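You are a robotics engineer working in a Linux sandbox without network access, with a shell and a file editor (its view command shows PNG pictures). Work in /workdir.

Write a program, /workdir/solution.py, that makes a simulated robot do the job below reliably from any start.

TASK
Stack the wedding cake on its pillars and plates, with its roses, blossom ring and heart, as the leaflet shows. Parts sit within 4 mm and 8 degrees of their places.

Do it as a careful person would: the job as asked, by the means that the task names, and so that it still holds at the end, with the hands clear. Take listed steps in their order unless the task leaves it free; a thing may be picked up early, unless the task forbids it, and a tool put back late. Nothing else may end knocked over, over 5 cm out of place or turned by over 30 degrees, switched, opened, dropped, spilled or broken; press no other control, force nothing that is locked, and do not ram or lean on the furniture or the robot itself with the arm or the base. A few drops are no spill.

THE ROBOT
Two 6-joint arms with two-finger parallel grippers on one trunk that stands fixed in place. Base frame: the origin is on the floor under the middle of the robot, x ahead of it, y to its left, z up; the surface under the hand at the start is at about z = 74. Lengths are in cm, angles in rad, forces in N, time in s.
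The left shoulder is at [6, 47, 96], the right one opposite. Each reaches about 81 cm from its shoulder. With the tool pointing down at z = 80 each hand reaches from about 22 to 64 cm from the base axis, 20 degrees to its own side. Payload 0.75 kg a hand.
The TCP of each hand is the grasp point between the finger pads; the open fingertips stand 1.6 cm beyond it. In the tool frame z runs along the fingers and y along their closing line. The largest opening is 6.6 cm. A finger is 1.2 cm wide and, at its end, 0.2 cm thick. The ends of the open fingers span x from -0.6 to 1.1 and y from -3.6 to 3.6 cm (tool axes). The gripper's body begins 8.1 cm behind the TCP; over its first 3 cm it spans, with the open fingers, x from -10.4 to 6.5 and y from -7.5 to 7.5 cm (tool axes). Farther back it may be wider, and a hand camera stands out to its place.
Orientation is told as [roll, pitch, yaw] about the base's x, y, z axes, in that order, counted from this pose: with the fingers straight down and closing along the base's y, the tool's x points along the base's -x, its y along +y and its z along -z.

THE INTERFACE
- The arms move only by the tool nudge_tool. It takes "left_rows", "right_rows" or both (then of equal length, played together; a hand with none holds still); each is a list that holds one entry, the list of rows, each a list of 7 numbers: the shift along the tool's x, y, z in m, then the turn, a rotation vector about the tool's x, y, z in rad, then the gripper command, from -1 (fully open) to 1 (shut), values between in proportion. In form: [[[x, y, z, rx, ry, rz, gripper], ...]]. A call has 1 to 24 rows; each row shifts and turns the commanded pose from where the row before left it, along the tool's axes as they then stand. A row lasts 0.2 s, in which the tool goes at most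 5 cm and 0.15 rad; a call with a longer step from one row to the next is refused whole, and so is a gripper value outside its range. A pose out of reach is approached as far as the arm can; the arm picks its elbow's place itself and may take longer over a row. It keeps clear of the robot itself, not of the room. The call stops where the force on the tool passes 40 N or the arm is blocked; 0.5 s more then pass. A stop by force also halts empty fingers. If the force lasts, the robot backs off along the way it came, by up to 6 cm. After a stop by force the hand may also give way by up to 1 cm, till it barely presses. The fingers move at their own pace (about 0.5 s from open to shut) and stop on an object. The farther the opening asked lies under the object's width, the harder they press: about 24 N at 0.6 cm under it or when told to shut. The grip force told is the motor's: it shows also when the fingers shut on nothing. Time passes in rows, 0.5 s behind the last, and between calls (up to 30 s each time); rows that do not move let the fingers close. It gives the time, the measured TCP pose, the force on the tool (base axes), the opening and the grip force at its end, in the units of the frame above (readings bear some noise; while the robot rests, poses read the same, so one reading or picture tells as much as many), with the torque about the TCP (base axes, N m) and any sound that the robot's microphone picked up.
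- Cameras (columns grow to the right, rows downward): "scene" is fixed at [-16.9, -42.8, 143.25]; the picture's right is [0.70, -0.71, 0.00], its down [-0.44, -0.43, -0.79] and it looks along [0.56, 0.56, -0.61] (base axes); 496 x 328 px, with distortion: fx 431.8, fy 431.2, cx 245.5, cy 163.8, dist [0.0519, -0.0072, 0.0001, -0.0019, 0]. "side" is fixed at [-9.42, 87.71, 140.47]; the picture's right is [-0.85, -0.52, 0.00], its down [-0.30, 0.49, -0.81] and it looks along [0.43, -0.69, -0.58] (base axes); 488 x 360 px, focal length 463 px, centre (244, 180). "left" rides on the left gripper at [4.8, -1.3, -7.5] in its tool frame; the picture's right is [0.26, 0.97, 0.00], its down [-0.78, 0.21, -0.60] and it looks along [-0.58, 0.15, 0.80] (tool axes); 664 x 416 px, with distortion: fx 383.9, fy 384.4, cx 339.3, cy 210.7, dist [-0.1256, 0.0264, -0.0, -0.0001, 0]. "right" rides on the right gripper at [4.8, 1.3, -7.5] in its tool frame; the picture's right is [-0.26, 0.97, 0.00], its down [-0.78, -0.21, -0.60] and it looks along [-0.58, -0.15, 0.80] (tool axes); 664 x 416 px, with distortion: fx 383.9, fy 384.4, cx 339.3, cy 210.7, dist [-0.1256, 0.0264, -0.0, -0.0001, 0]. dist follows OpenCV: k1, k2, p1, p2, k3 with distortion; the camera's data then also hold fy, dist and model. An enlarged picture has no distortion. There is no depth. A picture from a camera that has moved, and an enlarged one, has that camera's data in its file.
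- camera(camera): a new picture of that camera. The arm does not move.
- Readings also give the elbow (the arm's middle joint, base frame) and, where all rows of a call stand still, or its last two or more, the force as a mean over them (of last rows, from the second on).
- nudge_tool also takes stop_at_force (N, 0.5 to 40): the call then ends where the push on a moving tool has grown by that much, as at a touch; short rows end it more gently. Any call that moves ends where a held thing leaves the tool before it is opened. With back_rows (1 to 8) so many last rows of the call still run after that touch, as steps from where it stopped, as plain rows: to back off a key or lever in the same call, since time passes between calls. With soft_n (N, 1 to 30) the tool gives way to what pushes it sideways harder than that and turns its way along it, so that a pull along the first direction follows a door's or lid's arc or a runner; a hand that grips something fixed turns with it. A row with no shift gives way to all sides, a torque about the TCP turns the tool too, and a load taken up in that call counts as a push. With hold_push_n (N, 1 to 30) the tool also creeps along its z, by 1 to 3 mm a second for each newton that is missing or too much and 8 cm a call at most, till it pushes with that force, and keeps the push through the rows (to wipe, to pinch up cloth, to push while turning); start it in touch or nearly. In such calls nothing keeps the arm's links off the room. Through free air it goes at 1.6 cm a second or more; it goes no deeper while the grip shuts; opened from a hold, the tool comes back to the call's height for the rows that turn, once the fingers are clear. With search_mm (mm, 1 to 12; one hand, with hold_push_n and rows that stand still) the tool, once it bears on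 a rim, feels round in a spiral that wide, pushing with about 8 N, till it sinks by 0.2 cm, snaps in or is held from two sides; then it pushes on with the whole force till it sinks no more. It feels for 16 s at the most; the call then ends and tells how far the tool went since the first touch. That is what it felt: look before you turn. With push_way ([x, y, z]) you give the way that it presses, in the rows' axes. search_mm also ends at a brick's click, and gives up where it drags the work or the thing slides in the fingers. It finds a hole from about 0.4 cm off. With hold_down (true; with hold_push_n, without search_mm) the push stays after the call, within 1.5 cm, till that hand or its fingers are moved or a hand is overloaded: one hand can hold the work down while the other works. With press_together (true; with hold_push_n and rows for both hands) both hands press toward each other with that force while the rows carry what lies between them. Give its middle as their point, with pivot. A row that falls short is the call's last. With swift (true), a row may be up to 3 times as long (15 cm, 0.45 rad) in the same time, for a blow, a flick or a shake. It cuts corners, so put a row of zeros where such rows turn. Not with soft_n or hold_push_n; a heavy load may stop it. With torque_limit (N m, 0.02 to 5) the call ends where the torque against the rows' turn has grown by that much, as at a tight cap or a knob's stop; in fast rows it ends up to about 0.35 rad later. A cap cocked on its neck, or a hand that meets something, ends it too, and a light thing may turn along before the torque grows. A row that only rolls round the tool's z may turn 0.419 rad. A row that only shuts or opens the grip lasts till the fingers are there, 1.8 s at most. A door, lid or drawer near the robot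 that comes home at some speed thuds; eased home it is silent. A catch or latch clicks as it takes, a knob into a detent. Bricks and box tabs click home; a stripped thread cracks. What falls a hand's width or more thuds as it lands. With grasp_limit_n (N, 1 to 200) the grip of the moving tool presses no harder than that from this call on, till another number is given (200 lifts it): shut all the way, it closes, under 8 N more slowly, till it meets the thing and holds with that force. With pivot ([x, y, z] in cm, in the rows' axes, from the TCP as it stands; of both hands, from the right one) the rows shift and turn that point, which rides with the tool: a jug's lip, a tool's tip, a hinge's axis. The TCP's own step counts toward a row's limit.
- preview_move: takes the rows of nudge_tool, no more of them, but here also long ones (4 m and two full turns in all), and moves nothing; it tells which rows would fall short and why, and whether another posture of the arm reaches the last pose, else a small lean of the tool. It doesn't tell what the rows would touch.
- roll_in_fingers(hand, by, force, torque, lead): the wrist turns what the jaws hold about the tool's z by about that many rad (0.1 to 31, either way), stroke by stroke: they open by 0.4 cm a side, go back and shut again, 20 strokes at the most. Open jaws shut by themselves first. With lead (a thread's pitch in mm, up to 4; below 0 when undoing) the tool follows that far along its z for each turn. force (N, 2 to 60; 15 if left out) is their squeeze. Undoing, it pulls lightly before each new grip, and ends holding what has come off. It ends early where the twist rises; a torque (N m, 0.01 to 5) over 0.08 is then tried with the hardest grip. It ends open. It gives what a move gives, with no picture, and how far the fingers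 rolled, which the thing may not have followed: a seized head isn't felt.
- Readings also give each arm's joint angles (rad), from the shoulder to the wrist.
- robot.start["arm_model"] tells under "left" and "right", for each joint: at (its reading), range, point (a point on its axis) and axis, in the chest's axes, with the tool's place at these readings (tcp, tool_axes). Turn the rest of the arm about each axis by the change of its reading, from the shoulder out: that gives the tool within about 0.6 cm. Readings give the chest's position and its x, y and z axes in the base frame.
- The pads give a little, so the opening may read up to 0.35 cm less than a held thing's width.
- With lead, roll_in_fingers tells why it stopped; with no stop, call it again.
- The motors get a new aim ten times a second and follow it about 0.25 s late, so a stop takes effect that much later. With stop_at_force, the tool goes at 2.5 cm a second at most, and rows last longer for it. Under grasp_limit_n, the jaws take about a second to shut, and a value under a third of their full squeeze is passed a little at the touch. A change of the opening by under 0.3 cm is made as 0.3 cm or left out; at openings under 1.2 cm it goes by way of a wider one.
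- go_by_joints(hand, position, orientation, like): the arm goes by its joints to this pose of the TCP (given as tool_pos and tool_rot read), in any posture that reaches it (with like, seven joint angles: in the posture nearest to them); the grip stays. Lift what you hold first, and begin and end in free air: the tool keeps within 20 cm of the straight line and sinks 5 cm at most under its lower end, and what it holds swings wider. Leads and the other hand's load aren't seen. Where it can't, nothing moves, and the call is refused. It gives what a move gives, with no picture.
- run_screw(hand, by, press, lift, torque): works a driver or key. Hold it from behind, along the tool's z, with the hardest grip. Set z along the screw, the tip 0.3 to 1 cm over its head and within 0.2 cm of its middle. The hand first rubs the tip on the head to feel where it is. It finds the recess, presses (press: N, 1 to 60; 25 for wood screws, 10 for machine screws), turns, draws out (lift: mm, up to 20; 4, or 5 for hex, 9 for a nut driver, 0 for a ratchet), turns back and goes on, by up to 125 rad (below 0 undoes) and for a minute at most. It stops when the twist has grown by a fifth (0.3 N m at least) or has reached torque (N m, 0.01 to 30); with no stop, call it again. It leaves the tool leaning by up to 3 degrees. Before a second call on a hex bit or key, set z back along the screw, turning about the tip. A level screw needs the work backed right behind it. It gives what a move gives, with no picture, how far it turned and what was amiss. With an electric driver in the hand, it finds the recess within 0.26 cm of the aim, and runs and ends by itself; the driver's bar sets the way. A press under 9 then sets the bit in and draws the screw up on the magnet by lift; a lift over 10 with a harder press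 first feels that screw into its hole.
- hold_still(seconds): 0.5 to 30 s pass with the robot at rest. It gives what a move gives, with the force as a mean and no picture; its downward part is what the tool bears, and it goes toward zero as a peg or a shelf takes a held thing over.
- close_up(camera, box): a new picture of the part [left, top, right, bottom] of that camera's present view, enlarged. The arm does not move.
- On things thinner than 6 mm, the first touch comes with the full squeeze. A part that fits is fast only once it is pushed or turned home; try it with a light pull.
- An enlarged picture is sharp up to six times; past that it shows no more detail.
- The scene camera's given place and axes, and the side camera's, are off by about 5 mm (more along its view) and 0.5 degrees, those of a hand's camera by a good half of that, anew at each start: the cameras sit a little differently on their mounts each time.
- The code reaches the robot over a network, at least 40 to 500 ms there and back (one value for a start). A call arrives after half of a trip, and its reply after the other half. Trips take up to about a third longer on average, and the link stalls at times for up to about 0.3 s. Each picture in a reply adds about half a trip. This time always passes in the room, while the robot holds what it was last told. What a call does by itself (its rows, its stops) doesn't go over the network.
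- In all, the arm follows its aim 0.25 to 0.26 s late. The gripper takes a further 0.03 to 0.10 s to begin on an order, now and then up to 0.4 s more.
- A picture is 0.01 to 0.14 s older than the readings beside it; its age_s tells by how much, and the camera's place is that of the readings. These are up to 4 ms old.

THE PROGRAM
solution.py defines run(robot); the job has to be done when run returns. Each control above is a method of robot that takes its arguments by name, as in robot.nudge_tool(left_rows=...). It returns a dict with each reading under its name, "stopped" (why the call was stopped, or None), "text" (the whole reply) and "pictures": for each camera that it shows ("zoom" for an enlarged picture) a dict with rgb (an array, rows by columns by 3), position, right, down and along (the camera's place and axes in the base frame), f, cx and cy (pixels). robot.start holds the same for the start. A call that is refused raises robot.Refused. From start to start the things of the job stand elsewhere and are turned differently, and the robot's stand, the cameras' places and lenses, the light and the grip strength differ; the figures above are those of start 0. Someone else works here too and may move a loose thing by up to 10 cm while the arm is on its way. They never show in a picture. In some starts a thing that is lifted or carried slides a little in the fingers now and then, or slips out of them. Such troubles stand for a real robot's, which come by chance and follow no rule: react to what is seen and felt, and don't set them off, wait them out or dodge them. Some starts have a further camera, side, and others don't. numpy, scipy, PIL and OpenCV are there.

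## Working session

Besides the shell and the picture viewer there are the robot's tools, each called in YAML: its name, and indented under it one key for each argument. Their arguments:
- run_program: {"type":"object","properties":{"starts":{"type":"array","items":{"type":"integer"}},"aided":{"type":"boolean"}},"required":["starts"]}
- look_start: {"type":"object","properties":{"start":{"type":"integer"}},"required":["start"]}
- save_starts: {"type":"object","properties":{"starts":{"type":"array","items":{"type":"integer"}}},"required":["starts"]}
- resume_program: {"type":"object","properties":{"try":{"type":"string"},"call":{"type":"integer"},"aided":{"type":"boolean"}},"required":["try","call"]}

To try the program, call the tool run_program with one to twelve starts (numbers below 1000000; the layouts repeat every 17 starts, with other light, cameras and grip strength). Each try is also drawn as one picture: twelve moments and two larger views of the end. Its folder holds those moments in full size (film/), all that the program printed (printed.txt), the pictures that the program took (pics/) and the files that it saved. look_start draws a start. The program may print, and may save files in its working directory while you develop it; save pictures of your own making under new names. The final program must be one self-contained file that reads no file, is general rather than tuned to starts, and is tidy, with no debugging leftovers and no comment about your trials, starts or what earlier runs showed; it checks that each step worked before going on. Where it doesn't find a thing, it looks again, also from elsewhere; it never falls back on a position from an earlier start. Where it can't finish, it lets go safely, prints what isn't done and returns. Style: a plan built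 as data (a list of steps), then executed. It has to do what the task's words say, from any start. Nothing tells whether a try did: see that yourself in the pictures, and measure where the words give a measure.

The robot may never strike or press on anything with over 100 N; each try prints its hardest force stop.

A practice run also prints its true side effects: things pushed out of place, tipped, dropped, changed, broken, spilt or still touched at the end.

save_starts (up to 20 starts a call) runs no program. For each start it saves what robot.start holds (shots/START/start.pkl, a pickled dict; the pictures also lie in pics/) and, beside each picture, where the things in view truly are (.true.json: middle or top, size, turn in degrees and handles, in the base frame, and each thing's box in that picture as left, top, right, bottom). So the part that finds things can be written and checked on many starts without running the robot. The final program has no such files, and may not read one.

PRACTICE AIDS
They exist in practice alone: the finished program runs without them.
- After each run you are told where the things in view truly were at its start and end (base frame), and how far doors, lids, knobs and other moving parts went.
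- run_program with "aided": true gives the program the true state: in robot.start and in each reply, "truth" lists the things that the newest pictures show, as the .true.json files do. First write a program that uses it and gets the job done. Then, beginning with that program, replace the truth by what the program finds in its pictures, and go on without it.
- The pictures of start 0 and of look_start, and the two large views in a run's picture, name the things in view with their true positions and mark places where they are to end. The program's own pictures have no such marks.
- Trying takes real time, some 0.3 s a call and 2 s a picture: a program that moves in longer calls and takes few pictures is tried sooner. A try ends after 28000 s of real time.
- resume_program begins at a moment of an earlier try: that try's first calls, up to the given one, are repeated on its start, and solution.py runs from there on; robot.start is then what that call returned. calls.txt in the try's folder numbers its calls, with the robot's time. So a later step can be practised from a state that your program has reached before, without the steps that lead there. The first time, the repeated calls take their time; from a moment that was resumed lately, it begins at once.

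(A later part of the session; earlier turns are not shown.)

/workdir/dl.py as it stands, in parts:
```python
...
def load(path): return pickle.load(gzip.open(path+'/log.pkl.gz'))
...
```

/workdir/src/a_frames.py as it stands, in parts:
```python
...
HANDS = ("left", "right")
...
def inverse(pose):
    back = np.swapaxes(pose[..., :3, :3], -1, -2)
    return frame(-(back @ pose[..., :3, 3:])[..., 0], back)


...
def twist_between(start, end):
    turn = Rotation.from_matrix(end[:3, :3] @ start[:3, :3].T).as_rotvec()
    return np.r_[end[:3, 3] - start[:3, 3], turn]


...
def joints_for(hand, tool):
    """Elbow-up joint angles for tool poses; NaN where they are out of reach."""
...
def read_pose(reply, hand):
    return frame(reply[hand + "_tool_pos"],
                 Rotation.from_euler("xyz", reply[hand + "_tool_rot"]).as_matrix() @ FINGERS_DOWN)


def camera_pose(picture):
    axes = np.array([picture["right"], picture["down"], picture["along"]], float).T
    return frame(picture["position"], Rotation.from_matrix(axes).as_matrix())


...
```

```bash
cd /workdir; cat src/i_grasp.py src/j_job.py
```

```text
# ---------------------------------------------------------------- the plan, and the choice of arm and grasp

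@dataclass(eq=False)
class Step:
    """Parts of one kind go to these spots of their support, at this height, and sink in by this depth."""
    name: str
    kind: str
    support: str
    spots: np.ndarray
    height: float
    depth: float


MIDDLE = np.zeros((1, 2))
PLAN = [
    Step("the pink roses", "pink", "bottom", CUPS, CUP_RIM - STEM, STEM),
    Step("the lower red rose", "red", "bottom", MIDDLE, HEIGHT["bottom"] - STEM, STEM),
    Step("the long pillars", "long", "bottom", PEGS["bottom"], ICING["bottom"], 0.94),
    Step("the large plate", "large", "bottom", MIDDLE, ICING["bottom"] + HEIGHT["long"] - PLATE_FEET, PLATE_FEET),
    Step("the middle tier", "middle", "large", MIDDLE, PLATE_FACE, HEIGHT["large"] - PLATE_FACE),
    Step("the upper red rose", "red", "middle", MIDDLE, HEIGHT["middle"] - STEM, STEM),
    Step("the short pillars", "short", "middle", PEGS["middle"], ICING["middle"], 0.94),
    Step("the small plate", "small", "middle", MIDDLE, ICING["middle"] + HEIGHT["short"] - PLATE_FEET, PLATE_FEET),
    Step("the top tier", "top", "small", MIDDLE, PLATE_FACE, HEIGHT["small"] - PLATE_FACE),
    Step("the blossom ring", "ring", "top", MIDDLE, ICING["top"], HEIGHT["top"] - ICING["top"]),
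    Step("the heart", "heart", "top", MIDDLE, HEIGHT["top"] - STEM, STEM),
]

AROUND = 24
SYMMETRY = {"large": 4, "small": 4, "middle": 4, "top": 4, "heart": 2}
HOLDS = {  # the pads' height on the part, its width there, the first and every how many directions serve, a cost
    "pink": [(2.3, 2.65, 0, 1, 0)], "red": [(2.6, 3.1, 0, 1, 0)],
    "long": [(5.0, 1.8, 0, 1, 0), (3.8, 1.8, 0, 1, 0.3)], "short": [(3.4, 1.8, 0, 1, 0), (2.6, 1.8, 0, 1, 0.3)],
    "large": [(2.2, 1.42, 0, 6, 0)], "small": [(2.2, 1.42, 0, 6, 0)],
    "middle": [(HEIGHT["middle"] - 0.85, 1.58, 0, 1, 0)], "top": [(HEIGHT["top"] - 0.85, 1.58, 0, 1, 0)],
    "ring": [(0.72, 3.76, 0, 1, 0)], "heart": [(3.3, 0.58, 0, 12, 0), (3.9, 4.2, 6, 12, 0.6)]}
TILTS = np.radians([0, 15, 30, 42, 54, 66, 78])
STAND_OFF, HOVER = 4.0, 1.5


@dataclass
class Handling:
    """Which arm takes a part, at which tool pose in the part's frame, and to which spot."""
    arm: Arm
    part: Thing
    grasp: np.ndarray
    width: float
    gap: float
    spot: int
    order: int


def grasps(kind):
    """Tool poses in a part's frame and their costs, by hold, tilt, roll and direction."""
    hold, tilt, roll, direction = np.meshgrid(range(len(HOLDS[kind])), TILTS, (0, np.pi), range(AROUND), indexing="ij")
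    height, _, first, every, cost = np.moveaxis(np.array(HOLDS[kind])[hold], -1, 0)
    turn = tool_turn(direction * 2 * np.pi / AROUND, tilt, roll)
    cost = cost + 0.7 * (tilt - 0.55) ** 2 + 0.2 * roll
    serves = (direction % every == first) & ((tilt > 0) | (roll == 0))
    return frame(height[..., None] * UP - turn @ PAD, turn), np.where(serves, cost, np.inf)


def working_costs(arm, room, tools, opening, rise, costs):
    """Adds what it costs an arm to come to these tool poses along its fingers and to rise from them."""
    stages = [tools, tools @ frame([0, 0, -STAND_OFF]), shifted(tools, rise * UP), tools @ frame([0, 0, -1.5])]
    costs = costs + np.mean([awkwardness(arm.calibration.joints(stage)) for stage in stages], 0)
    for stage in stages:
        free = np.isfinite(costs)
        if free.any():
            spare = room.clearance(arm.hand, stage[free], opening)
            costs[free] += np.where(spare > 0.04, 1.5 * ramp(spare, 0.7, 0) ** 2, np.inf)
    return costs


def hold_costs(arm, room, kind, pose, gap, rise):
    """What each grasp costs at a part's pose, with the jaws this much wider than the part."""
    tools, costs = grasps(kind)
    return np.array([working_costs(arm, room, pose @ tools[k], hold[1] + gap, rise, costs[k] / 2)
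                     for k, hold in enumerate(HOLDS[kind])])


def best_turn(order, costs):
    """For each grasp, the least of the costs over so many equal turns of the part."""
    return np.tile(costs.reshape(*costs.shape[:-1], order, -1).min(-2), order)


def same_poses(part):
    """The poses in which a part's model fills the same room, with a round part's y level."""
    if part.kind in SYMMETRY:
        poses = [part.pose]
    else:
        poses = [pointing(part.place, part.pose[:3, 2])]
    if part.kind in ("long", "short"):
        poses.append(pointing(carry(part.pose, HEIGHT[part.kind] * UP), -part.pose[:3, 2]))
    elif part.kind == "heart":
        poses.append(part.pose @ standing((0, 0, 0), np.pi))
    return [pose for pose in poses if pose[2, 2] > -0.6] or poses


def choose_handling(bench, step, parts, seats, order):
    """Pairs parts with the seats (by spot) so that all is easiest, and gives the pair to do first, or None."""
    options = {}
    for arm in bench.arms.values():
        room, clear = bench.room(arm, alone=True), bench.room(arm, without=parts, alone=True)
        places = {spot: best_turn(order, hold_costs(arm, clear, step.kind, seat, 0.9, step.depth + HOVER))
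                  for spot, seat in seats.items()}
        if step.kind == "top":
            places = {spot: costs.max(-1, keepdims=True) for spot, costs in places.items()}
        spare_reach = 0.03 * np.linalg.norm(bench.cake.place - SHOULDER[arm.hand]) * (len(parts) > len(seats))
        for index, part in enumerate(parts):
            for pose, gap in itertools.product(same_poses(part), (1.6, 0.9)):
                picks = hold_costs(arm, room, step.kind, pose, gap, 3.0) + (1.6 - gap) - spare_reach
                for spot, place in places.items():
                    best = np.unravel_index((picks + place).argmin(), picks.shape)
                    if picks[best] + place[best] < options.get((index, spot), [np.inf])[0]:
                        width = HOLDS[step.kind][best[0]][1]
                        handling = Handling(arm, part, grasps(step.kind)[0][best], width, gap, spot, order)
                        options[index, spot] = picks[best] + place[best], picks[best] - place[best], handling, pose
    spots = list(seats)
    table = [[options.get((index, spot), [50])[0] for spot in spots] for index in range(len(parts))]
    pairs = [(index, spots[column]) for index, column in zip(*linear_sum_assignment(table))]
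    feasible = [options[pair] for pair in pairs if pair in options]
    if not feasible:
        return None
    cost, _, handling, pose = min(feasible, key=lambda option: option[1])
    handling.part.pose, handling.cost = pose, cost
    return handling


# ---------------------------------------------------------------- the job

FIRM_GRIP, GENTLE_GRIP = 200, 15
PLAIN_EDGES = ("bottom", "middle", "top", "large", "small", "long", "short")


def nearest_turn(seat, pose, order):
    """The seat, turned about its axis toward the pose in steps that look the same (any turn, for a round part)."""
    yaw = yaw_of(inverse(seat) @ pose)
    return seat @ standing((0, 0, 0), yaw if order == AROUND else yaw - wrapped(yaw, 2 * np.pi / order))


class Job(Bench):
    """Carries out the steps of the plan."""

    def stacked(self):
        return [self.cake] + [thing for thing in self.things if thing.seat]

    def seat(self, step, spot, near=None):
        """A part's pose when it is in place, turned like a pose near it; a plate's lies over the pillars as they stand."""
        support = next(thing for thing in self.stacked() if thing.kind == step.support)
        seat = standing(carry(support.pose, [*step.spots[spot], step.height]), yaw_of(support.pose))
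        tops = [carry(thing.pose, HEIGHT[thing.kind] * UP) for thing in self.things
                if thing.seat and thing.kind in ("long", "short") and thing.seat[0].support == step.support]
        if step.kind in ("large", "small") and len(tops) == 4:
            seat[:2, 3] = np.mean(tops, 0)[:2]
        if step.kind == "heart":
            seat = standing(seat[:3, 3], np.pi / 2 + wrapped(yaw_of(self.cake.pose), np.pi / 2))
        return seat if near is None else nearest_turn(seat, near, SYMMETRY.get(step.kind, AROUND))

    def measure(self, views, parts=(), slide=0.0):
        """Fits these parts and what is stacked to the views; the bottom tier is the anchor."""
        loose = [thing for thing in self.stacked()[1:] if thing.kind in PLAIN_EDGES and thing not in parts]
        for thing in loose:
            thing.expect(spread([0.07, 0.07, 0.03], [0.008, 0.008, 0.02]), self.seat(*thing.seat, thing.pose))
        fit(views, [self.cake, *loose, *parts], self.things, [*loose, *parts], slide=slide)

    def watch(self, handling, step):
        """The other hand's picture of the seat."""
        watcher, seat = handling.arm.other, self.seat(step, handling.spot)
        return self.look(watcher, carry(seat, step.depth * UP), 3.0 + SHAPES[step.kind].radius)

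    def observe(self, handling, step, earlier=()):
        """Measures the held part over its seat with both cameras. Returns the views and the part's seat."""
        arm, part = handling.arm, handling.part
        arm.other.loosen(0.0)
        views = [*earlier, self.watch(handling, step), self.look(arm)]
        usual, before = part.score, part.pose
        self.measure(views, [part.expect(spread(0.1, 0.04))], slide=0.0 if earlier else 0.3)
        if part.score < 0.75 * usual:
            part.pose, views = before, views[-2:]
            self.regain(views, part)
        return views, self.seat(step, handling.spot, arm.tool() @ part.pose)

    def regain(self, views, part):
        """Finds how a part lies in the fingers, where it may have slid or swung."""
        loosely, start = spread([0.3, 0.12, 0.3], [0.04, 0.12, 0.05]), part.pose
        self.measure(views, [part.expect(loosely)], slide=0.8)
        swings = [frame(PAD, about(1, angle)) @ frame(-PAD) @ start for angle in (0.2, -0.2, 0.45, -0.45)]
        fit_from([part.pose, *swings], views, part, self.things, loosely, slide=0.8)
        if part.kind in LARGE:
            turn_to_fit(views, part, self.things, 7)
        self.measure(views, [part.expect(loosely)], slide=0.3)

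    def vantages(self, arm, step, seat):
        """Two tool poses from which the other hand sees the held part over its seat; the better one comes last."""
        watcher, hover = arm.other, shifted(seat, (step.depth + 0.5) * UP) @ inverse(arm.held.pose)
        entry = carry(seat, (step.depth + 0.25) * UP)
        points = entry + ring_at(PEGS[step.support] @ seat[:2, :2].T if step.kind in ("large", "small") else circle(0.3, 3), 0.0)
        bodies = [(thing.shape, thing.pose) for thing in self.things if not thing.holder]
        bodies += [*arm_bodies(arm.hand, hover, arm.opening), (arm.held.shape, shifted(seat, (step.depth + HOVER) * UP))]
        screens = Room(bodies)
        room = Room(bodies + [body for shift in ([0, 0, 2.5], [0, 0, -step.depth - 0.5], -STAND_OFF * hover[:3, 2])
                              for body in arm_bodies(arm.hand, shifted(hover, shift), arm.opening + 1.6)])
        distances = np.array([14, 18, 24]) + (3 if step.kind in LARGE else 0)
        tools = gazes(watcher, entry - (step.depth > 2) * UP, distances, (6, 15, 27, 42), aims=(0.25, 0.5))
        known = np.eye(3) / 80 ** 2 + 0.3 * insight(sight_lines(arm, hover[None], points))[0]
        main, learnt = best_gaze(watcher, room, screens, tools, points, known, travel=0.01)
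        if main is None:
            raise Trouble(f"the {watcher.hand} hand has nowhere to watch from")
        if step.kind == "top":
            points = points + (HOVER - 0.4) * UP
            tools = gazes(watcher, points[0], (13, 16, 20), (-33, -25), aims=(0.25, 0.5))
        else:
            sights = unit(carry(np.r_[[main], tools], watcher.calibration.mount()[None, :3, 3])[:, 0] - entry)
            tools = tools[sights[1:] @ sights[0] < 0.9]
        second, _ = best_gaze(watcher, room, screens, tools, points, known + learnt, travel=0.01)
        return [main] if second is None else [second, main]

    def hover_pose(self, handling, step):
        """The easiest of the tool poses that hold the part, as it lies in the fingers, over its seat."""
        arm, order = handling.arm, SYMMETRY.get(step.kind, AROUND)
        seat = self.seat(step, handling.spot, arm.tool() @ arm.held.pose)
        tools = seat @ standing((0, 0, 0), np.arange(order) * 2 * np.pi / order) @ inverse(arm.held.pose)
        room = self.room(arm, alone=True, without=[arm.held])
        costs = working_costs(arm, room, tools, arm.opening + 0.9, step.depth + HOVER, np.zeros(order))
        if not np.isfinite(costs).any():
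            raise Trouble(f"the {arm.hand} arm cannot bring the part to its place")
        hovers = shifted(tools, (step.depth + HOVER) * UP)
        efforts = abs(np.nan_to_num(arm.calibration.joints(hovers)) - arm.q).max(1)
        return hovers[(costs + 0.1 * efforts + 0.6 * efforts.clip(0, 0.3)).argmin()]

    def pick(self, handling):
        """Looks at the part from close by, takes it and lifts it."""
        arm, part = handling.arm, handling.part
        back = frame([0, 0, -STAND_OFF])
        arm.set_opening(min(handling.width + 1.6, WIDE_OPEN))
        self.travel(arm, arm.calibration.joints(part.pose @ handling.grasp @ back))
        believed, view = part.place, self.look(arm)
        arm.slack.info = Slack().info
        level = lean_of(part.pose) < 0.03
        part.expect(spread([0.5, 0.5, 0.05], [0.01, 0.01, 0.05]) if level else spread([0.4, 0.4, 0.1], 0.04))
        fit([view], [part], self.things, [part], slide=0.8)
        if not shows([view], part, self.things) and all(np.linalg.norm(believed - place) > 0.7 for place in self.searched):
            raise Lost(part, believed)
        if handling.gap < 1.6:
            arm.set_opening(handling.width + handling.gap)
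        tool = part.pose @ handling.grasp
        arm.settle(tool @ frame([0, 0, -2.0]), PAD, tool[:3, 2], tolerance=0.12)
        arm.glide(tool, step=0.4)
        arm.set_opening(0, FIRM_GRIP if part.kind in LARGE else GENTLE_GRIP)
        if abs(arm.opening - handling.width) > 0.55 or arm.opening < 0.25:
            arm.set_opening(handling.width + handling.gap)
            arm.glide(tool @ back)
            raise Lost(part, believed)
        part.pose = inverse(arm.tool()) @ part.pose
        part.pose[1, 3] = inverse(handling.grasp)[1, 3]
        part.holder, arm.held = arm.hand, part
        arm.glide(shifted(arm.tool(), 3.0 * UP), step=0.5)

    def bring(self, handling, step):
        """Carries the held part over its seat and finds how it lies in the fingers. Returns the views of it."""
        arm, watcher, views = handling.arm, handling.arm.other, []
        for _ in range(3):
            hover = self.hover_pose(handling, step)
            if views and apart(arm.tool(), hover) < 3.0:
                break
            self.travel(arm, arm.calibration.joints(hover))
            views = []
            for tool in self.vantages(arm, step, self.seat(step, handling.spot, hover @ arm.held.pose)):
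                if apart(watcher.tool(), tool) > 1.5:
                    self.travel(watcher, watcher.calibration.joints(tool))
                views.append(self.watch(handling, step))
            views.append(self.look(arm))
            self.regain(views, handling.part)
        return views

    def line_up(self, handling, step, views):
        """Holds the part upright just over its seat, as both cameras see it. Tells whether that came about."""
        arm, part = handling.arm, handling.part
        seat = self.seat(step, handling.spot, arm.tool() @ part.pose)
        for attempt in range(5):
            arm.settle(shifted(seat, (step.depth + 0.55) * UP) @ inverse(part.pose), part.place, -UP)
            views, seat = self.observe(handling, step, views[:1])
            miss = twist_between(seat, arm.tool() @ part.pose)
            if np.linalg.norm(miss[:2]) < 0.1 + 0.02 * attempt and np.linalg.norm(miss[3:]) < 0.04 + 0.008 * attempt:
                return True
        return False

    def lower(self, handling, step):
        """Lowers the part straight into its seat, and lifts it again if it meets a rim. Tells whether it went in."""
        arm, part = handling.arm, handling.part
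        seat = self.seat(step, handling.spot)
        for height in (step.depth - 0.8, 0.05) if step.depth > 1.5 else (0.05,):
            arm.glide(shifted(arm.tool(), (seat[2, 3] + height - carry(arm.tool(), part.place)[2]) * UP), step=0.25)
            _, seat = self.observe(handling, step)
            miss = twist_between(seat, arm.tool() @ part.pose)
            if miss[2] > height + 0.45 or np.linalg.norm(miss[:2]) > 0.4 or np.linalg.norm(miss[3:]) > 0.17:
                arm.glide(shifted(arm.tool(), (step.depth + HOVER - miss[2]) * UP), step=0.4)
                return False
        return True

    def let_go(self, arm):
        """Opens the fingers as far as there is room for, and draws them back."""
        part, tool = arm.held, arm.tool()
        roomy = self.room(arm).clearance(arm.hand, tool[None], arm.opening + 1.8)[0] > 0.3
        part.pose, part.holder, arm.held = tool @ part.pose, None, None
        arm.set_opening(arm.opening + (1.8 if roomy else 1.0))
        arm.glide(tool @ frame([0, 0, -STAND_OFF]), step=0.5)

    def check(self, step, spot, part, views):
        """Marks a part as stacked if the views show it in its seat."""
        guesses = [self.seat(step, spot, part.pose), part.pose]
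        self.measure(views, [part.expect(spread(0.15, 0.05))], slide=0.3)
        fit_from(guesses, views, part, self.things, spread(0.1, 0.05))
        if not shows(views, part, self.things):
            raise Lost(part, part.place)
        miss = twist_between(part.pose, self.seat(step, spot, part.pose))
        if np.linalg.norm(miss[:3]) < 0.36 and np.linalg.norm(miss[3:]) < 0.125:
            part.seat = step, spot

    def place(self, handling, step):
        """Brings the held part into its seat, lets go and checks it."""
        for _ in range(4):
            if self.line_up(handling, step, self.bring(handling, step)) and self.lower(handling, step):
                self.let_go(handling.arm)
                handling.arm.other.loosen(0.0)
                return self.check(step, handling.spot, handling.part, [self.watch(handling, step), self.look(handling.arm)])
        raise Trouble(f"a part of {step.name} would not go into its seat")

    def advance(self, step, spots):
        """Brings one more part of this step to one of the free spots; one that lies on the cake goes first."""
        parts = [thing for thing in self.things if thing.kind == step.kind and not thing.seat]
        parts = [part for part in parts if part.middle[2] > TABLE + ICING["bottom"]] or parts
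        seats = {spot: self.seat(step, spot) for spot in spots}
        handling = choose_handling(self, step, parts, seats, SYMMETRY.get(step.kind, AROUND))
        if handling is None:
            raise Trouble(f"no hand can bring a part of {step.name} to its place")
        watcher = handling.arm.other
        if watcher.opening < WIDE_OPEN - 0.5:
            self.travel(watcher, watcher.rest())
            watcher.set_opening(WIDE_OPEN)
        self.pick(handling)
        self.place(handling, step)

    def search(self, lost):
        """Forgets a lost part, and looks for it around its last place, then all over the table."""
        self.things.remove(lost.part)
        self.searched.append(lost.place)
        for arm in self.arms.values():
            arm.held = None
        for arm in self.arms.values():
            self.travel(arm, arm.rest())
            arm.set_opening(WIDE_OPEN)
        self.look_around(lost.place)

    def free_spots(self, step):
        return [spot for spot in range(len(step.spots)) if all(thing.seat != (step, spot) for thing in self.things)]

    def perform(self, step):
        for _ in range(len(step.spots) + 6):
            if not self.free_spots(step):
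                return
            try:
                self.advance(step, self.free_spots(step))
            except Lost as lost:
                self.search(lost)
        raise Trouble(f"{step.name} would not go into place")
```

```bash
cd /workdir; cat dev_job.py dl.py sub.py; ls runs runs/018_start5
```

```text
# ---- dev
import pickle,time,resource,traceback,copy,gzip
LOG=[];FITS=[];np.set_printoptions(precision=2,suppress=True,linewidth=200);NOTE=open('notes.txt','w')
def note(*a): print(len(LOG),*a,file=NOTE,flush=True)
def slim(r):
    r={a:b for a,b in r.items() if a!='text'}
    if r.get('pictures'): r['pictures']={c:{a:(b if a!='rgb' else b.shape) for a,b in p.items()} for c,p in r['pictures'].items()}
    return r
class Rec:
    def __init__(s,robot): s._r=robot;s.start=robot.start;s.Refused=robot.Refused;LOG.append(('start',{},slim(robot.start)))
    def __getattr__(s,n):
        def f(**k):
            r=getattr(s._r,n)(**k);LOG.append((n,k,slim(r)))
            if r.get('stopped') or r.get('sound'): note('STOP',r.get('stopped'),r.get('sound'),r['text'][:200])
            return r
        return f
import sys,types
_m=sys.modules['core']=types.ModuleType('core')
for _c in(Thing,View,Slack,Posture,Calibration): _c.__module__='core';setattr(_m,_c.__name__,_c)
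Thing.__getstate__=lambda s:{k:(v if k!='seat' or v is None else (v[0].name,v[1])) for k,v in s.__dict__.items() if k!='shape'}
View.__getstate__=lambda s:{k:v for k,v in s.__dict__.items() if k!='image'}
_vi=View.__init__
def vi(s,*a): _vi(s,*a);s.call=len(LOG)-1
View.__init__=vi
_fit=fit;WORK=[0]
def fit(views,things,scene=(),loose=(),**k):
    if WORK[0] and not k.get('steady'): FITS.append((len(LOG),pickle.dumps((views,things,scene,loose,k))))
    _fit(views,things,scene,loose,**k)
    if WORK[0] and not k.get('steady'): note('   fit#%d'%(len(FITS)-1),len(views),' '.join('%s %.2f/%d'%(t.kind[:3],t.score,t.seen) for t in things if t.seen>3 and(t is things[-1] or t.kind not in('long','short'))),'moved',things[-1].error()*[10,10,10,57,57,57],'slack',views[-1].postures[views[-1].hand].slack.twist*[10,10,10,57,57,57])
def wrap(cls,name,before=None,after=None):
    g=getattr(cls,name)
    def f(s,*a,**k):
        if before: before(s,*a,**k)
        n=len(LOG);r=g(s,*a,**k)
        if after: after(s,r,len(LOG)-n,*a,**k)
        return r
    setattr(cls,name,f)
MM=[10,10,10,57,57,57]
wrap(Arm,'glide',after=lambda s,r,n,tool,**k:note('     glide',twist_between(s.tool(),tool)*MM))
wrap(Arm,'settle',after=lambda s,r,n,tool,p,*a,**k:note('     settle',n,(carry(s.tool(),p)-carry(tool,p))*10))
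wrap(Arm,'set_opening',after=lambda s,r,n,o,*a:o==0 and note('  shut',round(s.opening,2)))
wrap(Job,'pick',before=lambda s,h:note('PICK',h.part.kind,h.arm.hand,h.part.place,'lean %.0f'%np.degrees(lean_of(h.part.pose)),'tilt %.0f'%np.degrees(np.arccos(min(1,-h.grasp[2,2]))),'up'*bool(h.grasp[2,0]>0.01),'spot',h.spot,'gap',h.gap,'cost %.1f'%h.cost))
wrap(Job,'observe',after=lambda s,r,n,h,st,*a:note('   observe %.2f'%h.part.score,twist_between(r[1],h.arm.tool()@h.part.pose)*MM))
def _rg(s,v,p): s._p=p.pose
wrap(Job,'regain',before=_rg,after=lambda s,r,n,v,p:note('  regain %.2f'%p.score,'slid',(carry(p.pose@inverse(s._p),PAD)-PAD)*10,twist_between(s._p,p.pose)[3:]*57))
wrap(Job,'line_up',after=lambda s,r,n,*a:r or note('  NOT LINED UP'))
wrap(Job,'lower',after=lambda s,r,n,*a:r or note('  JAM'))
wrap(Job,'search',before=lambda s,l:note('LOST',l.part.kind,l.place,'held' if l.part.holder else ''),after=lambda s,r,n,l:note('FOUND',[(t.kind,t.place,round(lean_of(t.pose)*57)) for t in s.things[-2:]],'missing',s.missing()))
wrap(Job,'check',after=lambda s,r,n,st,sp,p,v:note('  CHECK',bool(p.seat),'%.2f'%p.score,twist_between(s.seat(st,sp,p.pose),p.pose)*MM))
def dump(J):
    pickle.dump((LOG,FITS),gzip.open('log.pkl.gz','wb',1))
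def run(robot):
    t=time.time();J=Job(Rec(robot))
    try:
        J.survey();WORK[0]=1;note('SURVEY missing',J.missing());pickle.dump((J.things,{h:(a.calibration,a.balance) for h,a in J.arms.items()}),open('survey.pkl','wb'))
        for st in PLAN[:NSTEPS]: J.perform(st);dump(J)
    except Exception as e: print(traceback.format_exc()[-700:]);note('EXC',traceback.format_exc())
    finally:
        dump(J);print('stacked',len(J.stacked())-1,round(time.time()-t),'s cpu',round(time.process_time()),'MB',resource.getrusage(0).ru_maxrss//1000,'pics',[n for n,_,_ in LOG].count('close_up'),'calls',len(LOG),'t',[r['t'] for _,_,r in LOG if 't' in r][-1])
NSTEPS=11
import pickle,time,sys,os
from PIL import Image
import core
from core import *
np.set_printoptions(precision=2,suppress=True,linewidth=200)
class Replay:
        s.L=pickle.load(open(path+'/log.pkl','rb'));s.start=s.L[0][2];s.k=0
    def __getattr__(s,n):
        def f(**k):
            s.k+=1
            if s.k>=len(s.L): raise EOFError
            assert s.L[s.k][0]==n,(s.k,n,s.L[s.k][0]);return s.L[s.k][2]
        return f
def rawviews(path):
    R=Replay(path);B=Bench(R);V=[]
    for n,k,r in R.L[1:]:
        if n=='close_up':
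            a=B.arms[k['camera']];p=r['pictures']['zoom'];a.q=joints_for(a.hand,camera_pose(p)@inverse(a.calibration.given_mount))
            if a.balance is None: a.balance=white_balance(p['rgb'])
            V.append(View(a.hand,p,{h:e.posture() for h,e in B.arms.items()},a.balance))
        else:
            for a in B.arms.values():
                a.read(r)
                if a.hand+'_rows' in k: a.slack=Slack()
    return B,V,R.start.get('truth')
def draw(view,things,scene=(),z=1,box=None,fingers=False,gamma=1):
    im=(255*(view.image/255)**gamma).astype(np.uint8);x0=y0=0
    if box is not None: x0,y0,x1,y1=[int(b) for b in box];x0=max(x0,0);y0=max(y0,0);im=im[y0:y1,x0:x1]
    im=cv2.resize(im,None,fx=z,fy=z,interpolation=cv2.INTER_CUBIC if z>=1 else cv2.INTER_AREA)
    sc=list(dict.fromkeys([*scene,*things]))
    for t in list(things)+(view.grippers if fingers else []):
        ln=view.outline(t,sc)
        for p in ln.pixels:
            cv2.circle(im,tuple(np.round(((p-[x0,y0]+0.5)*z-0.5)*16).astype(int).tolist()),10,(255,0,0) if t.holder is None else (0,255,255),-1,cv2.LINE_AA,4)
    return im
def grid(ims,out='view/a.png',cols=3):
    H=max(i.shape[0] for i in ims);W=max(i.shape[1] for i in ims);M=np.zeros((H*((len(ims)+cols-1)//cols),W*cols,3),np.uint8)
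    for k,i in enumerate(ims): M[k//cols*H:k//cols*H+i.shape[0],k%cols*W:k%cols*W+i.shape[1]]=i
    Image.fromarray(M).save(out)
def truthpose(t):
    kind={'bot':'bottom','pin':'pink','red':'red','lon':'long','lar':'large','mid':'middle','sho':'short'}[t['name'][:3]]
    return kind,np.array(t['centre']),t
def calib(path):
    B,V,T=rawviews(path);F=[spot_cake(v) for v in V[:-16]];k=[i for i,f in enumerate(F) if f][0]
    B.cake=cake=Thing('bottom',F[k][0]).expect(spread([3,3,0.01],[0.001,0.001,0.1]));B.things=[cake];U={h:[] for h in HANDS}
    for h in HANDS:
        X=[]
        for v in [v for v in V[k+1:] if v.hand==h][:-8]:
            v.refresh();f=spot_cake(v)
            if f: X.append((v,*f[1:]));U[h].append(v)
        calibrate_on_marks(X,cake);fit(U[h],[cake],loose=[cake] if h=='left' else [],calibrate=True,slide=0.9,reach=(0.4,0.3,0.2))
    C=U['left']+U['right'];fit(C,[cake],loose=[cake],calibrate=True)
    S=[v for h in HANDS for v in [v for v in V if v.hand==h][-8:]]
    for v in V: v.refresh()
    return B,C,S,T,k
import gzip,json
def _ts(s,d): s.__dict__.update(d);s.shape=SHAPES[s.kind]
Thing.__setstate__=_ts
def load(path): return pickle.load(gzip.open(path+'/log.pkl.gz'))
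def picfile(path,LOG,call):
    F=sorted((f for f in os.listdir(path+'/pics') if f.endswith('_zoom.png')),key=lambda f:int(f.split('_')[0]))
    return f'{path}/pics/'+F[sum(n=='close_up' for n,_,_ in LOG[:call])]
def getfit(path,k,L=None):
    LOG,FITS=L or load(path);views,things,scene,loose,kw=pickle.loads(FITS[k][1])
    for v in views:
        rgb=np.array(Image.open(picfile(path,LOG,v.call)).convert('RGB'))
        v.image=cv2.convertScaleAbs(cv2.GaussianBlur(rgb.astype(np.float32),(0,0),0.8)*np.float32(v.balance/np.min(v.balance)))
    return views,things,scene,loose,kw
def showfit(path,ks,z=0.6,cols=4,pre=False,last=None,gamma=0.75):
    L=load(path);ims=[]
    for k in ks:
        views,things,scene,loose,kw=getfit(path,k,L)
        if not pre: fit(views,things,scene,loose,**kw)
        ims+=[draw(v,things,scene,z=z,gamma=gamma) for v in (views[-last:] if last else views)]
    grid(ims,cols=cols)
class Replay2:
        s.path=path;s.L=load(path)[0];s.k=0;s.start=s.L[0][2]
        for c,p in s.start['pictures'].items(): p['rgb']=np.zeros(p['rgb'],np.uint8)
    def __getattr__(s,n):
        def f(**k):
            s.k+=1
            if s.k>=len(s.L): raise EOFError
            assert s.L[s.k][0]==n,(s.k,n,s.L[s.k][0]);r=s.L[s.k][2]
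            if n=='close_up': r={'pictures':{'zoom':dict(r['pictures']['zoom'],rgb=np.array(Image.open(picfile(s.path,s.L,s.k)).convert('RGB')))}}
            return r
        return f
def state(path,k=-1,upto=None):
    """Job as it was at fit k, with the arms as read at call upto"""
    R=Replay2(path);L=load(path);J=Job(R);_,cal=pickle.load(open(path+'/survey.pkl','rb'))
    views,things,scene,loose,kw=getfit(path,k,L);fit(views,things,scene,loose,**kw)
    J.things=scene;J.cake=scene[0];J.unknown=[];J.doubt=(0.25,0.007)
    for t in scene:
        if t.seat: t.seat=([s for s in PLAN if s.name==t.seat[0]][0],t.seat[1])
    for h,a in J.arms.items():
        a.calibration,a.balance=cal[h];a.held=next((t for t in scene if t.holder==h),None)
        for n,_,r in L[0][:upto]:
            if h+'_tool_pos' in r: a.read(r)
    return J
def sub(p,*pairs):
    s=open(p).read()
    for a,b in pairs:
        assert s.count(a)==1,(p,a,s.count(a));s=s.replace(a,b)
    open(p,'w').write(s)
runs:
002_start2
003_start0
004_start1
005_start7
006_start7
007_start7
008_start7
009_start0
009_start1
009_start10
009_start11
009_start2
009_start3
009_start4
009_start5
009_start9
010_start0
011_start6
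012_start6
013_start1
013_start10
013_start12
013_start13
013_start15
013_start16
013_start2
013_start4
013_start5
013_start6
013_start9
014_start0
014_start6
015_start0
015_start6
016_start0
016_start6
017_start0
018_start10
018_start2
018_start3
018_start4
018_start5
018_start7
018_start9

runs/018_start5:
calls.txt
film
film.png
log.pkl.gz
notes.txt
pics
printed.txt
solution.py
survey.pkl
```

```bash
cd /workdir; grep -n "" runs/018_start5/notes.txt | tail -75 | cut -c1-200
```

```text
151:296    observe 0.56 [-1.32 -1.24 18.17  0.07 -0.1  -0.  ]
152:300      settle 4 [-0.54  0.71  0.88]
153:302    fit#53 3 bot 0.67/81 red 0.56/21 moved [-0.04 -0.01  0.18  0.06 -0.05 -0.09] slack [ 1.98  2.17 -0.61  0.12 -0.32 -0.48]
154:302    observe 0.56 [-2.13 -0.5  17.24 -0.1  -0.11 -0.  ]
155:304      settle 2 [-0.09 -0.17 -0.14]
156:306    fit#54 3 bot 0.68/81 red 0.57/21 moved [-0.07 -0.12  0.06  0.   -0.01 -0.  ] slack [ 1.93  2.08 -0.52  0.1  -0.35 -0.49]
157:306    observe 0.57 [-1.17 -1.95 16.48  0.08 -0.16  0.  ]
158:310      settle 4 [-1.34 -0.11 -1.58]
159:312    fit#55 3 bot 0.67/82 red 0.55/21 moved [-0.1   0.05  0.03 -0.18  0.05 -0.01] slack [ 2.    2.16 -0.52  0.08 -0.38 -0.5 ]
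160:312    observe 0.55 [-2.5  -1.54 14.91 -0.1   0.14  0.  ]
161:312   NOT LINED UP
162:324    fit#56 3 bot 0.66/81 red 0.54/21 moved [-0.59  0.25  0.92 -0.65  0.27 -0.73] slack [ 2.13  1.57 -0.21 -0.04 -0.21 -0.45]
163:324    fit#57 3 bot 0.66/81 red 0.54/21 moved [-0.02 -0.02  0.13 -0.49 -0.   -0.98] slack [ 2.14  1.49 -0.11 -0.04 -0.17 -0.47]
164:324   regain 0.54 slid [-0.72  0.4   1.14] [-1.17  0.18 -1.7 ]
165:328      settle 4 [ 0.22 -0.33 -3.04]
166:330    fit#58 3 bot 0.66/80 red 0.55/21 moved [ 0.57 -0.24 -0.65 -0.04 -0.52  0.  ] slack [ 2.18  1.66 -0.12  0.   -0.16 -0.49]
167:330    observe 0.55 [-0.88 -2.5  13.98  0.49 -0.23 -0.  ]
168:334      settle 4 [ 0.69  0.02 -0.8 ]
169:336    fit#59 3 bot 0.66/81 red 0.56/20 moved [-0.22  0.23 -0.03  0.04 -0.3  -0.12] slack [ 2.13  1.8  -0.23  0.02 -0.18 -0.49]
170:336    observe 0.56 [-1.12 -1.26 15.89  0.25 -0.36 -0.  ]
171:338      settle 2 [ 0.46 -0.04 -0.25]
172:340    fit#60 3 bot 0.67/80 red 0.56/21 moved [ 0.26 -0.45 -0.37 -0.11  0.25  0.2 ] slack [ 2.12  1.79 -0.31  0.04 -0.23 -0.49]
173:340    observe 0.56 [-0.27 -1.6  16.69 -0.21 -0.09  0.  ]
174:344      settle 4 [1.4  1.55 3.03]
175:346    fit#61 3 bot 0.66/80 red 0.55/21 moved [ 0.1   0.52  0.36  0.14  0.35 -0.05] slack [ 2.11  1.82 -0.29  0.04 -0.28 -0.49]
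176:346    observe 0.55 [-0.71  0.23 19.05 -0.26 -0.44  0.  ]
177:347      glide [-1.91 -0.25 -6.08 -0.2  -0.08  0.19]
178:349    fit#62 2 bot 0.64/48 red 0.34/9 moved [ 0.11 -0.53  0.57 -0.03  1.72 -0.06] slack [ 1.64  1.01  0.52  0.17 -0.25 -0.66]
179:349    fit#63 2 bot 0.60/47 red 0.31/7 moved [ 3.16 -0.9   2.42 -0.05 -1.67  0.13] slack [ 1.69  0.93  0.55  0.18 -0.22 -0.61]
180:349    fit#64 2 bot 0.63/44 red 0.40/10 moved [ 0.32 -0.07 -0.08 -0.23  1.81  0.01] slack [ 1.65  0.95  0.6   0.16 -0.24 -0.65]
181:349   regain 0.40 slid [-4.56 -1.52  8.46] [ -1.15 -15.62   0.63]
182:349    observe 0.40 [ 0.44 13.61  1.07 15.6   0.69 -0.  ]
183:350      glide [-0.68  0.86  0.37  0.07 -0.07  0.25]
184:350   JAM
185:361    fit#65 3 bot 0.64/81 red 0.49/20 moved [  9.62   0.13 -11.82   1.55  15.81  -1.22] slack [ 1.09  1.44  0.13  0.14 -0.39 -0.47]
186:361    fit#66 3 bot 0.64/81 red 0.49/20 moved [-0.01 -0.08 -0.28  0.04 -0.21  0.07] slack [ 0.97  1.52 -0.1   0.16 -0.52 -0.48]
187:361   regain 0.49 slid [-0.08  0.67 -8.08] [ 1.26 18.97  0.17]
188:367    fit#67 3 bot 0.61/82 red 0.60/21 moved [-0.28  0.17 -0.1  -0.72 -3.66  0.23] slack [ 1.97  1.77 -0.58 -0.02 -0.38 -0.51]
189:367    fit#68 3 bot 0.61/82 red 0.59/22 moved [-0.01  0.01 -0.   -0.23 -0.07 -0.19] slack [ 1.98  1.78 -0.59 -0.03 -0.38 -0.51]
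190:367   regain 0.59 slid [ 0.98 -0.1  -1.19] [-1.68 -3.68 -1.07]
191:368      glide [-1.81  0.64 -2.52 -0.38  0.26 -0.16]
192:372      settle 5 [ 0.61  0.41 -0.89]
193:374    fit#69 3 bot 0.60/83 red 0.57/21 moved [ 0.46  0.05 -0.23 -0.06  0.65 -0.09] slack [ 1.84  1.81 -0.38 -0.02 -0.4  -0.5 ]
194:374    observe 0.57 [-0.87 -1.63 15.87 -0.77 -0.24 -0.  ]
195:377      settle 3 [0.17 0.43 1.2 ]
196:379    fit#70 3 bot 0.61/82 red 0.55/21 moved [ 0.45  0.22 -0.05  0.37  0.26 -0.34] slack [ 2.06  1.83 -0.42 -0.01 -0.43 -0.5 ]
197:379    observe 0.55 [-1.39 -1.55 17.35 -0.34 -0.49 -0.  ]
198:383      settle 4 [0.04 1.02 1.9 ]
199:385    fit#71 3 bot 0.61/82 red 0.57/21 moved [-0.13 -0.13 -0.03 -0.35  0.09  0.15] slack [ 1.93  1.71 -0.5  -0.01 -0.43 -0.49]
200:385    observe 0.57 [-1.55 -0.3  18.4   0.18  0.1  -0.  ]
201:388      settle 3 [0.2  0.35 1.34]
202:390    fit#72 3 bot 0.62/82 red 0.57/21 moved [-0.05 -0.16 -0.18  0.2  -0.25 -0.04] slack [ 2.02  1.71 -0.55 -0.01 -0.42 -0.5 ]
203:390    observe 0.57 [-0.85 -1.21 18.13  0.11 -0.06  0.  ]
204:391      glide [-1.71  0.23 -3.38 -0.51  0.25  0.2 ]
205:393    fit#73 2 bot 0.54/48 red 0.34/6 moved [ 1.52  0.21  1.23  0.3  -0.12 -0.19] slack [ 1.91  1.37 -0.12  0.19 -0.22 -0.62]
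206:393    fit#74 2 bot 0.54/48 red 0.35/6 moved [ 2.4  -0.09  0.94  0.2   3.39 -0.09] slack [ 1.91  1.29 -0.02  0.19 -0.19 -0.62]
207:393    fit#75 2 bot 0.52/47 red 0.43/10 moved [ 0.51 -0.03 -0.05 -1.65  1.57  0.59] slack [ 1.88  1.27 -0.04  0.19 -0.2  -0.62]
208:393   regain 0.43 slid [-3.7  -2.89  6.2 ] [ -3.13 -15.18   1.77]
209:393    observe 0.43 [ 1.24 10.45  0.45 16.05  2.78 -0.  ]
210:394      glide [0.3  0.51 4.99 0.1  0.11 0.04]
211:394   JAM
212:394 EXC Traceback (most recent call last):
213:  File "solution.py", line 2039, in run
214:    for st in PLAN[:NSTEPS]: J.perform(st);dump(J)
215:                             ~~~~~~~~~^^^^
216:  File "solution.py", line 1978, in perform
217:    self.advance(step, self.free_spots(step))
218:    ~~~~~~~~~~~~^^^^^^^^^^^^^^^^^^^^^^^^^^^^^
219:  File "solution.py", line 1957, in advance
220:    self.place(handling, step)
221:    ~~~~~~~~~~^^^^^^^^^^^^^^^^
222:  File "solution.py", line 1942, in place
223:    raise Trouble(f"a part of {step.name} would not go into its seat")
224:<run_path>.Trouble: a part of the lower red rose would not go into its seat
225:
```

```bash
cd /workdir; cat > t23.py <<'E'
from dl import *
path=sys.argv[1];a,b=map(int,sys.argv[2:4]);L=load(path)[0];S=L[0][2]
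M={h:inverse(read_pose(S,h))@camera_pose(S['pictures'][h]) for h in HANDS}
for h in HANDS: print(h,M[h][:3,3])
for i in range(a,b):
    n,k,r=L[i]
    if n=='close_up':
        h=k['camera'];T=camera_pose(r['pictures']['zoom'])@inverse(M[h]);print(i,'pic',h,T[:3,3],np.degrees(joints_for(h,T)))
    else:
        h='left' if 'left_rows' in k else 'right';T=read_pose(r,h);print(i,'mov',h,T[:3,3],np.degrees(joints_for(h,T)),r['t'],len(k.get(h+'_rows',[[]])[0]))
E
python t23.py runs/018_start5 296 350; grep PICK runs/018_start5/notes.txt
```

```text
left [ 4.8  -1.26 -7.4 ]
right [ 4.87  1.17 -7.27]
296 mov right [33.53 10.06 87.59] [ 58.37  44.48  63.25  26.62  46.41 -41.37] 703.5 8
297 mov right [33.3   9.96 87.17] [ 58.35  44.56  63.96  27.53  46.11 -42.53] 705.9 8
298 mov right [33.43 10.01 87.28] [ 58.36  44.49  63.92  27.22  45.81 -42.27] 708.3 8
299 mov right [33.29 10.12 87.61] [ 58.49  44.43  63.35  27.05  46.54 -41.6 ] 710.8 8
300 pic left [31.45 14.28 87.01] [ 42.87  15.07 144.52 152.77  46.82 148.87]
301 pic right [33.15  9.95 87.57] [ 58.57  43.94  64.31  27.01  46.02 -41.64]
302 mov right [33.33  9.96 87.4 ] [ 58.35  44.26  64.14  27.5   45.94 -42.05] 714.2 8
303 mov right [33.37  9.97 87.53] [ 58.34  44.17  64.05  27.35  46.   -42.09] 716.7 8
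304 pic left [31.45 14.28 86.99] [ 42.87  15.12 144.51 152.76  46.84 148.87]
305 pic right [33.26  9.79 87.49] [ 58.37  43.72  64.96  27.46  45.55 -42.31]
306 mov right [33.44 10.07 87.95] [ 58.26  44.24  63.1   27.25  46.98 -41.79] 720.1 8
307 mov right [33.44 10.04 87.7 ] [ 58.3   44.21  63.67  27.33  46.23 -42.01] 722.5 8
308 mov right [33.42 10.06 87.67] [ 58.4   44.33  63.41  26.87  46.45 -41.3 ] 724.9 8
309 mov right [33.25  9.99 87.38] [ 58.41  44.32  64.04  27.52  46.09 -42.19] 727.3 8
310 pic left [31.44 14.26 86.96] [ 42.92  15.16 144.49 152.82  46.83 148.88]
311 pic right [33.13  9.83 87.33] [ 58.46  43.89  64.93  27.57  45.61 -42.33]
312 mov right [33.58 10.11 87.96] [ 58.36  44.36  62.73  26.36  46.98 -40.91] 730.3 5
313 mov left [29.01 16.12 93.93] [ 34.58  -0.4  146.25 120.9   46.2   84.59] 736.8 24
314 mov left [29.08 16.12 93.51] [ 27.58   6.04 138.21  97.91  57.52  -3.9 ] 742.6 24
315 mov left [35.83 14.39 87.22] [  24.26   32.81  102.36   65.45   74.16 -130.97] 748.2 24
316 mov left [36.52 13.54 86.76] [  24.91   34.69   99.8    65.72   73.97 -130.17] 749.7 3
317 pic left [36.54 13.61 86.69] [  24.82   34.76   99.81   65.63   74.   -130.22]
318 mov left [29.05 16.2  93.48] [ 27.05   6.62 137.73  96.77  58.72 -12.12] 756.4 24
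319 mov left [29.25 16.02 94.32] [ 33.85  -0.11 145.6  119.79  47.52  76.08] 762.0 24
320 mov left [30.34 15.9  89.74] [ 41.59   6.42 148.2  148.38  42.75 153.13] 767.6 24
321 mov left [31.41 14.49 87.1 ] [ 42.99  14.54 144.97 153.53  46.47 148.5 ] 769.4 4
322 pic left [31.38 14.57 87.04] [ 42.75  14.68 145.1  153.15  46.87 148.59]
323 pic right [33.52 10.02 87.82] [ 58.43  44.21  63.23  26.2   46.65 -40.91]
324 mov right [33.48  9.79 87.46] [ 58.29  43.66  65.25  27.36  44.8  -42.2 ] 773.1 8
325 mov right [33.42  9.87 87.7 ] [ 58.34  43.63  64.82  27.31  45.31 -42.08] 775.5 8
326 mov right [33.22 10.07 87.67] [ 58.65  43.85  64.43  26.97  45.42 -41.51] 778.0 8
327 mov right [33.4   9.87 87.23] [ 58.47  43.85  65.31  27.15  44.43 -42.07] 780.4 8
328 pic left [31.49 14.44 87.11] [ 42.76  14.83 144.83 153.15  47.03 148.59]
329 pic right [33.27  9.72 87.21] [ 58.55  43.44  66.1   27.15  44.08 -42.1 ]
330 mov right [33.38  9.89 87.59] [ 58.53  44.01  64.01  26.17  46.13 -40.91] 783.9 8
331 mov right [33.25 10.12 87.72] [ 58.68  44.1   63.72  26.46  46.08 -40.91] 786.3 8
332 mov right [33.43  9.94 87.47] [ 58.49  44.13  64.12  26.47  45.74 -41.1 ] 788.7 8
333 mov right [33.38 10.01 87.42] [ 58.63  44.18  64.1   26.22  45.56 -41.01] 791.1 8
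334 pic left [31.52 14.37 87.11] [ 42.81  14.95 144.7  153.2   47.08 148.57]
335 pic right [33.23  9.86 87.39] [ 58.73  43.76  64.91  26.14  45.2  -40.95]
336 mov right [33.2  10.   87.67] [ 58.65  44.32  63.14  26.03  47.2  -40.45] 794.5 8
337 mov right [33.38 10.   87.47] [ 58.63  44.31  63.63  25.89  46.17 -40.45] 797.0 8
338 pic left [31.53 14.36 87.1 ] [ 42.8   14.98 144.67 153.19  47.08 148.58]
339 pic right [33.26  9.88 87.46] [ 58.72  43.91  64.41  25.86  45.72 -40.5 ]
340 mov right [33.42 10.01 87.19] [ 58.61  44.36  64.24  26.35  45.22 -40.79] 800.5 8
341 mov right [33.18 10.1  87.5 ] [ 58.8   44.27  63.7   26.1   46.11 -40.57] 802.9 8
342 mov right [33.16  9.91 87.06] [ 58.79  44.22  64.62  26.14  45.35 -40.77] 805.3 8
343 mov right [33.41 10.17 87.79] [ 58.73  44.2   63.32  25.73  46.1  -40.16] 807.9 8
344 pic left [31.53 14.36 87.06] [ 42.8   15.07 144.65 153.2   47.13 148.56]
345 pic right [33.25 10.03 87.73] [ 58.82  43.78  64.21  25.79  45.64 -40.26]
346 mov right [33.5  10.04 86.48] [ 58.63  44.89  64.7   26.58  44.03 -41.17] 811.7 10
347 pic left [31.54 14.36 87.05] [ 42.78  15.1  144.63 153.16  47.13 148.6 ]
348 pic right [33.36  9.88 86.39] [ 58.71  44.52  65.55  26.57  43.6  -41.26]
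349 mov right [33.33  9.81 88.9 ] [ 58.64  42.59  64.13  25.36  46.78 -39.4 ] 815.7 9
65 PICK pink left [31.17 28.38 74.78] lean 0 tilt 30  spot 0 gap 1.6 cost 0.0
96 PICK pink right [ 30.5  -12.22  74.83] lean 0 tilt 30  spot 2 gap 1.6 cost 0.0
174 PICK pink right [30.53 -6.92 74.85] lean 0 tilt 30  spot 3 gap 1.6 cost 0.0
202 PICK pink left [32.48 33.63 74.86] lean 54 tilt 30  spot 1 gap 1.6 cost 0.0
239 PICK red right [24.85 -6.79 74.77] lean 0 tilt 30  spot 0 gap 1.6 cost -2.0
```

```bash
cd /workdir; cat > t24.py <<'E'
from dl import *
for path in sys.argv[1:]:
  L=load(path)[0];S=L[0][2]
  M={h:inverse(read_pose(S,h))@camera_pose(S['pictures'][h]) for h in HANDS}
  D={h:[] for h in HANDS};last=None;K=set()
  for i,(n,k,r) in enumerate(L):
    if n=='close_up':
        h=k['camera'];m=inverse(read_pose(last,h))@camera_pose(r['pictures']['zoom']);D[h].append(twist_between(M[h],m)*[10,10,10,57,57,57])
    else: last=r;K|=set(r.get('pictures') or {})
  for h in HANDS:
    d=np.array(D[h]);print(path,h,M[h][:3,3],'median',np.median(d,0),'mad',1.48*np.median(abs(d-np.median(d,0)),0),K)
print(L[1][2].keys(), {k:v for k,v in L[0][2]['pictures']['left'].items()})
E
python t24.py runs/018_start5 runs/018_start4 runs/018_start7 runs/018_start10 runs/016_start0 runs/016_start6
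```

```text
runs/018_start5 left [ 4.8  -1.26 -7.4 ] median [ 0.72 -0.21 -0.31  0.03 -0.04 -0.01] mad [0.26 0.45 0.28 0.06 0.07 0.03] {'right', 'left', 'scene', 'side'}
runs/018_start5 right [ 4.87  1.17 -7.27] median [ 1.17  1.14 -0.55  0.09  0.07 -0.01] mad [0.53 0.62 0.28 0.06 0.05 0.04] {'right', 'left', 'scene', 'side'}
runs/018_start4 left [ 4.84 -1.26 -7.4 ] median [ 0.29 -0.29 -0.26 -0.15  0.09  0.  ] mad [0.2  0.23 0.29 0.06 0.04 0.05] {'right', 'left', 'scene', 'side'}
runs/018_start4 right [ 4.82  1.21 -7.26] median [ 1.82  1.03 -0.62 -0.06  0.1  -0.08] mad [0.41 0.51 0.44 0.05 0.08 0.04] {'right', 'left', 'scene', 'side'}
runs/018_start7 left [ 4.83 -1.3  -7.41] median [ 0.19  0.06 -0.04  0.05 -0.08  0.01] mad [0.25 0.26 0.22 0.05 0.05 0.03] {'right', 'left', 'scene', 'side'}
runs/018_start7 right [ 4.74  1.24 -7.31] median [ 1.16  0.37 -0.22  0.03 -0.03  0.02] mad [1.21 0.74 0.4  0.05 0.04 0.03] {'right', 'left', 'scene', 'side'}
runs/018_start10 left [ 4.77 -1.3  -7.41] median [ 0.8   0.08 -0.15  0.07 -0.02  0.07] mad [0.36 0.23 0.25 0.04 0.04 0.03] {'right', 'left', 'scene', 'side'}
runs/018_start10 right [ 4.87  1.29 -7.29] median [ 0.39  0.63 -0.45 -0.07 -0.04 -0.03] mad [0.42 0.36 0.48 0.05 0.04 0.03] {'right', 'left', 'scene', 'side'}
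runs/016_start0 left [ 4.83 -1.3  -7.39] median [ 0.21  0.12 -0.22 -0.04 -0.02  0.08] mad [0.3  0.32 0.23 0.05 0.04 0.04] {'right', 'left', 'scene', 'side'}
runs/016_start0 right [ 4.71  1.29 -7.26] median [ 2.24 -0.47 -0.42  0.    0.03  0.03] mad [0.71 0.97 0.49 0.06 0.04 0.04] {'right', 'left', 'scene', 'side'}
runs/016_start6 left [ 4.79 -1.29 -7.41] median [ 0.64  0.14 -0.07  0.1  -0.01  0.05] mad [0.25 0.24 0.26 0.05 0.05 0.04] {'right', 'left', 'scene', 'side'}
runs/016_start6 right [ 4.92  1.24 -7.26] median [ 0.16  0.84 -0.92  0.09  0.04 -0.03] mad [0.71 0.92 0.6  0.07 0.06 0.04] {'right', 'left', 'scene', 'side'}
dict_keys(['stopped', 't', 'left_tool_pos', 'left_tool_rot', 'left_force', 'left_mean force', 'left_ft_torque', 'left_gripper_width', 'left_gripper_force', 'left_joint angles', 'left_elbow', 'right_tool_pos', 'right_tool_rot', 'right_force', 'right_mean force', 'right_ft_torque', 'right_gripper_width', 'right_gripper_force', 'right_joint angles', 'right_elbow', "left joints allow a turn about the tool's z of", 'chest position', 'chest axes', 'pictures']) {'position': array([ 27.76,  12.75, 112.21]), 'right': array([-0.25,  0.97,  0.01]), 'down': array([0.78, 0.2 , 0.59]), 'along': array([ 0.57,  0.16, -0.8 ]), 'f': 383.9, 'cx': 339.3, 'cy': 210.7, 'fy': 384.4, 'dist': array([-0.13,  0.03, -0.  , -0.  ,  0.  ]), 'model': 'radial', 'age_s': 0.032, 'rgb': (416, 664, 3)}
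```

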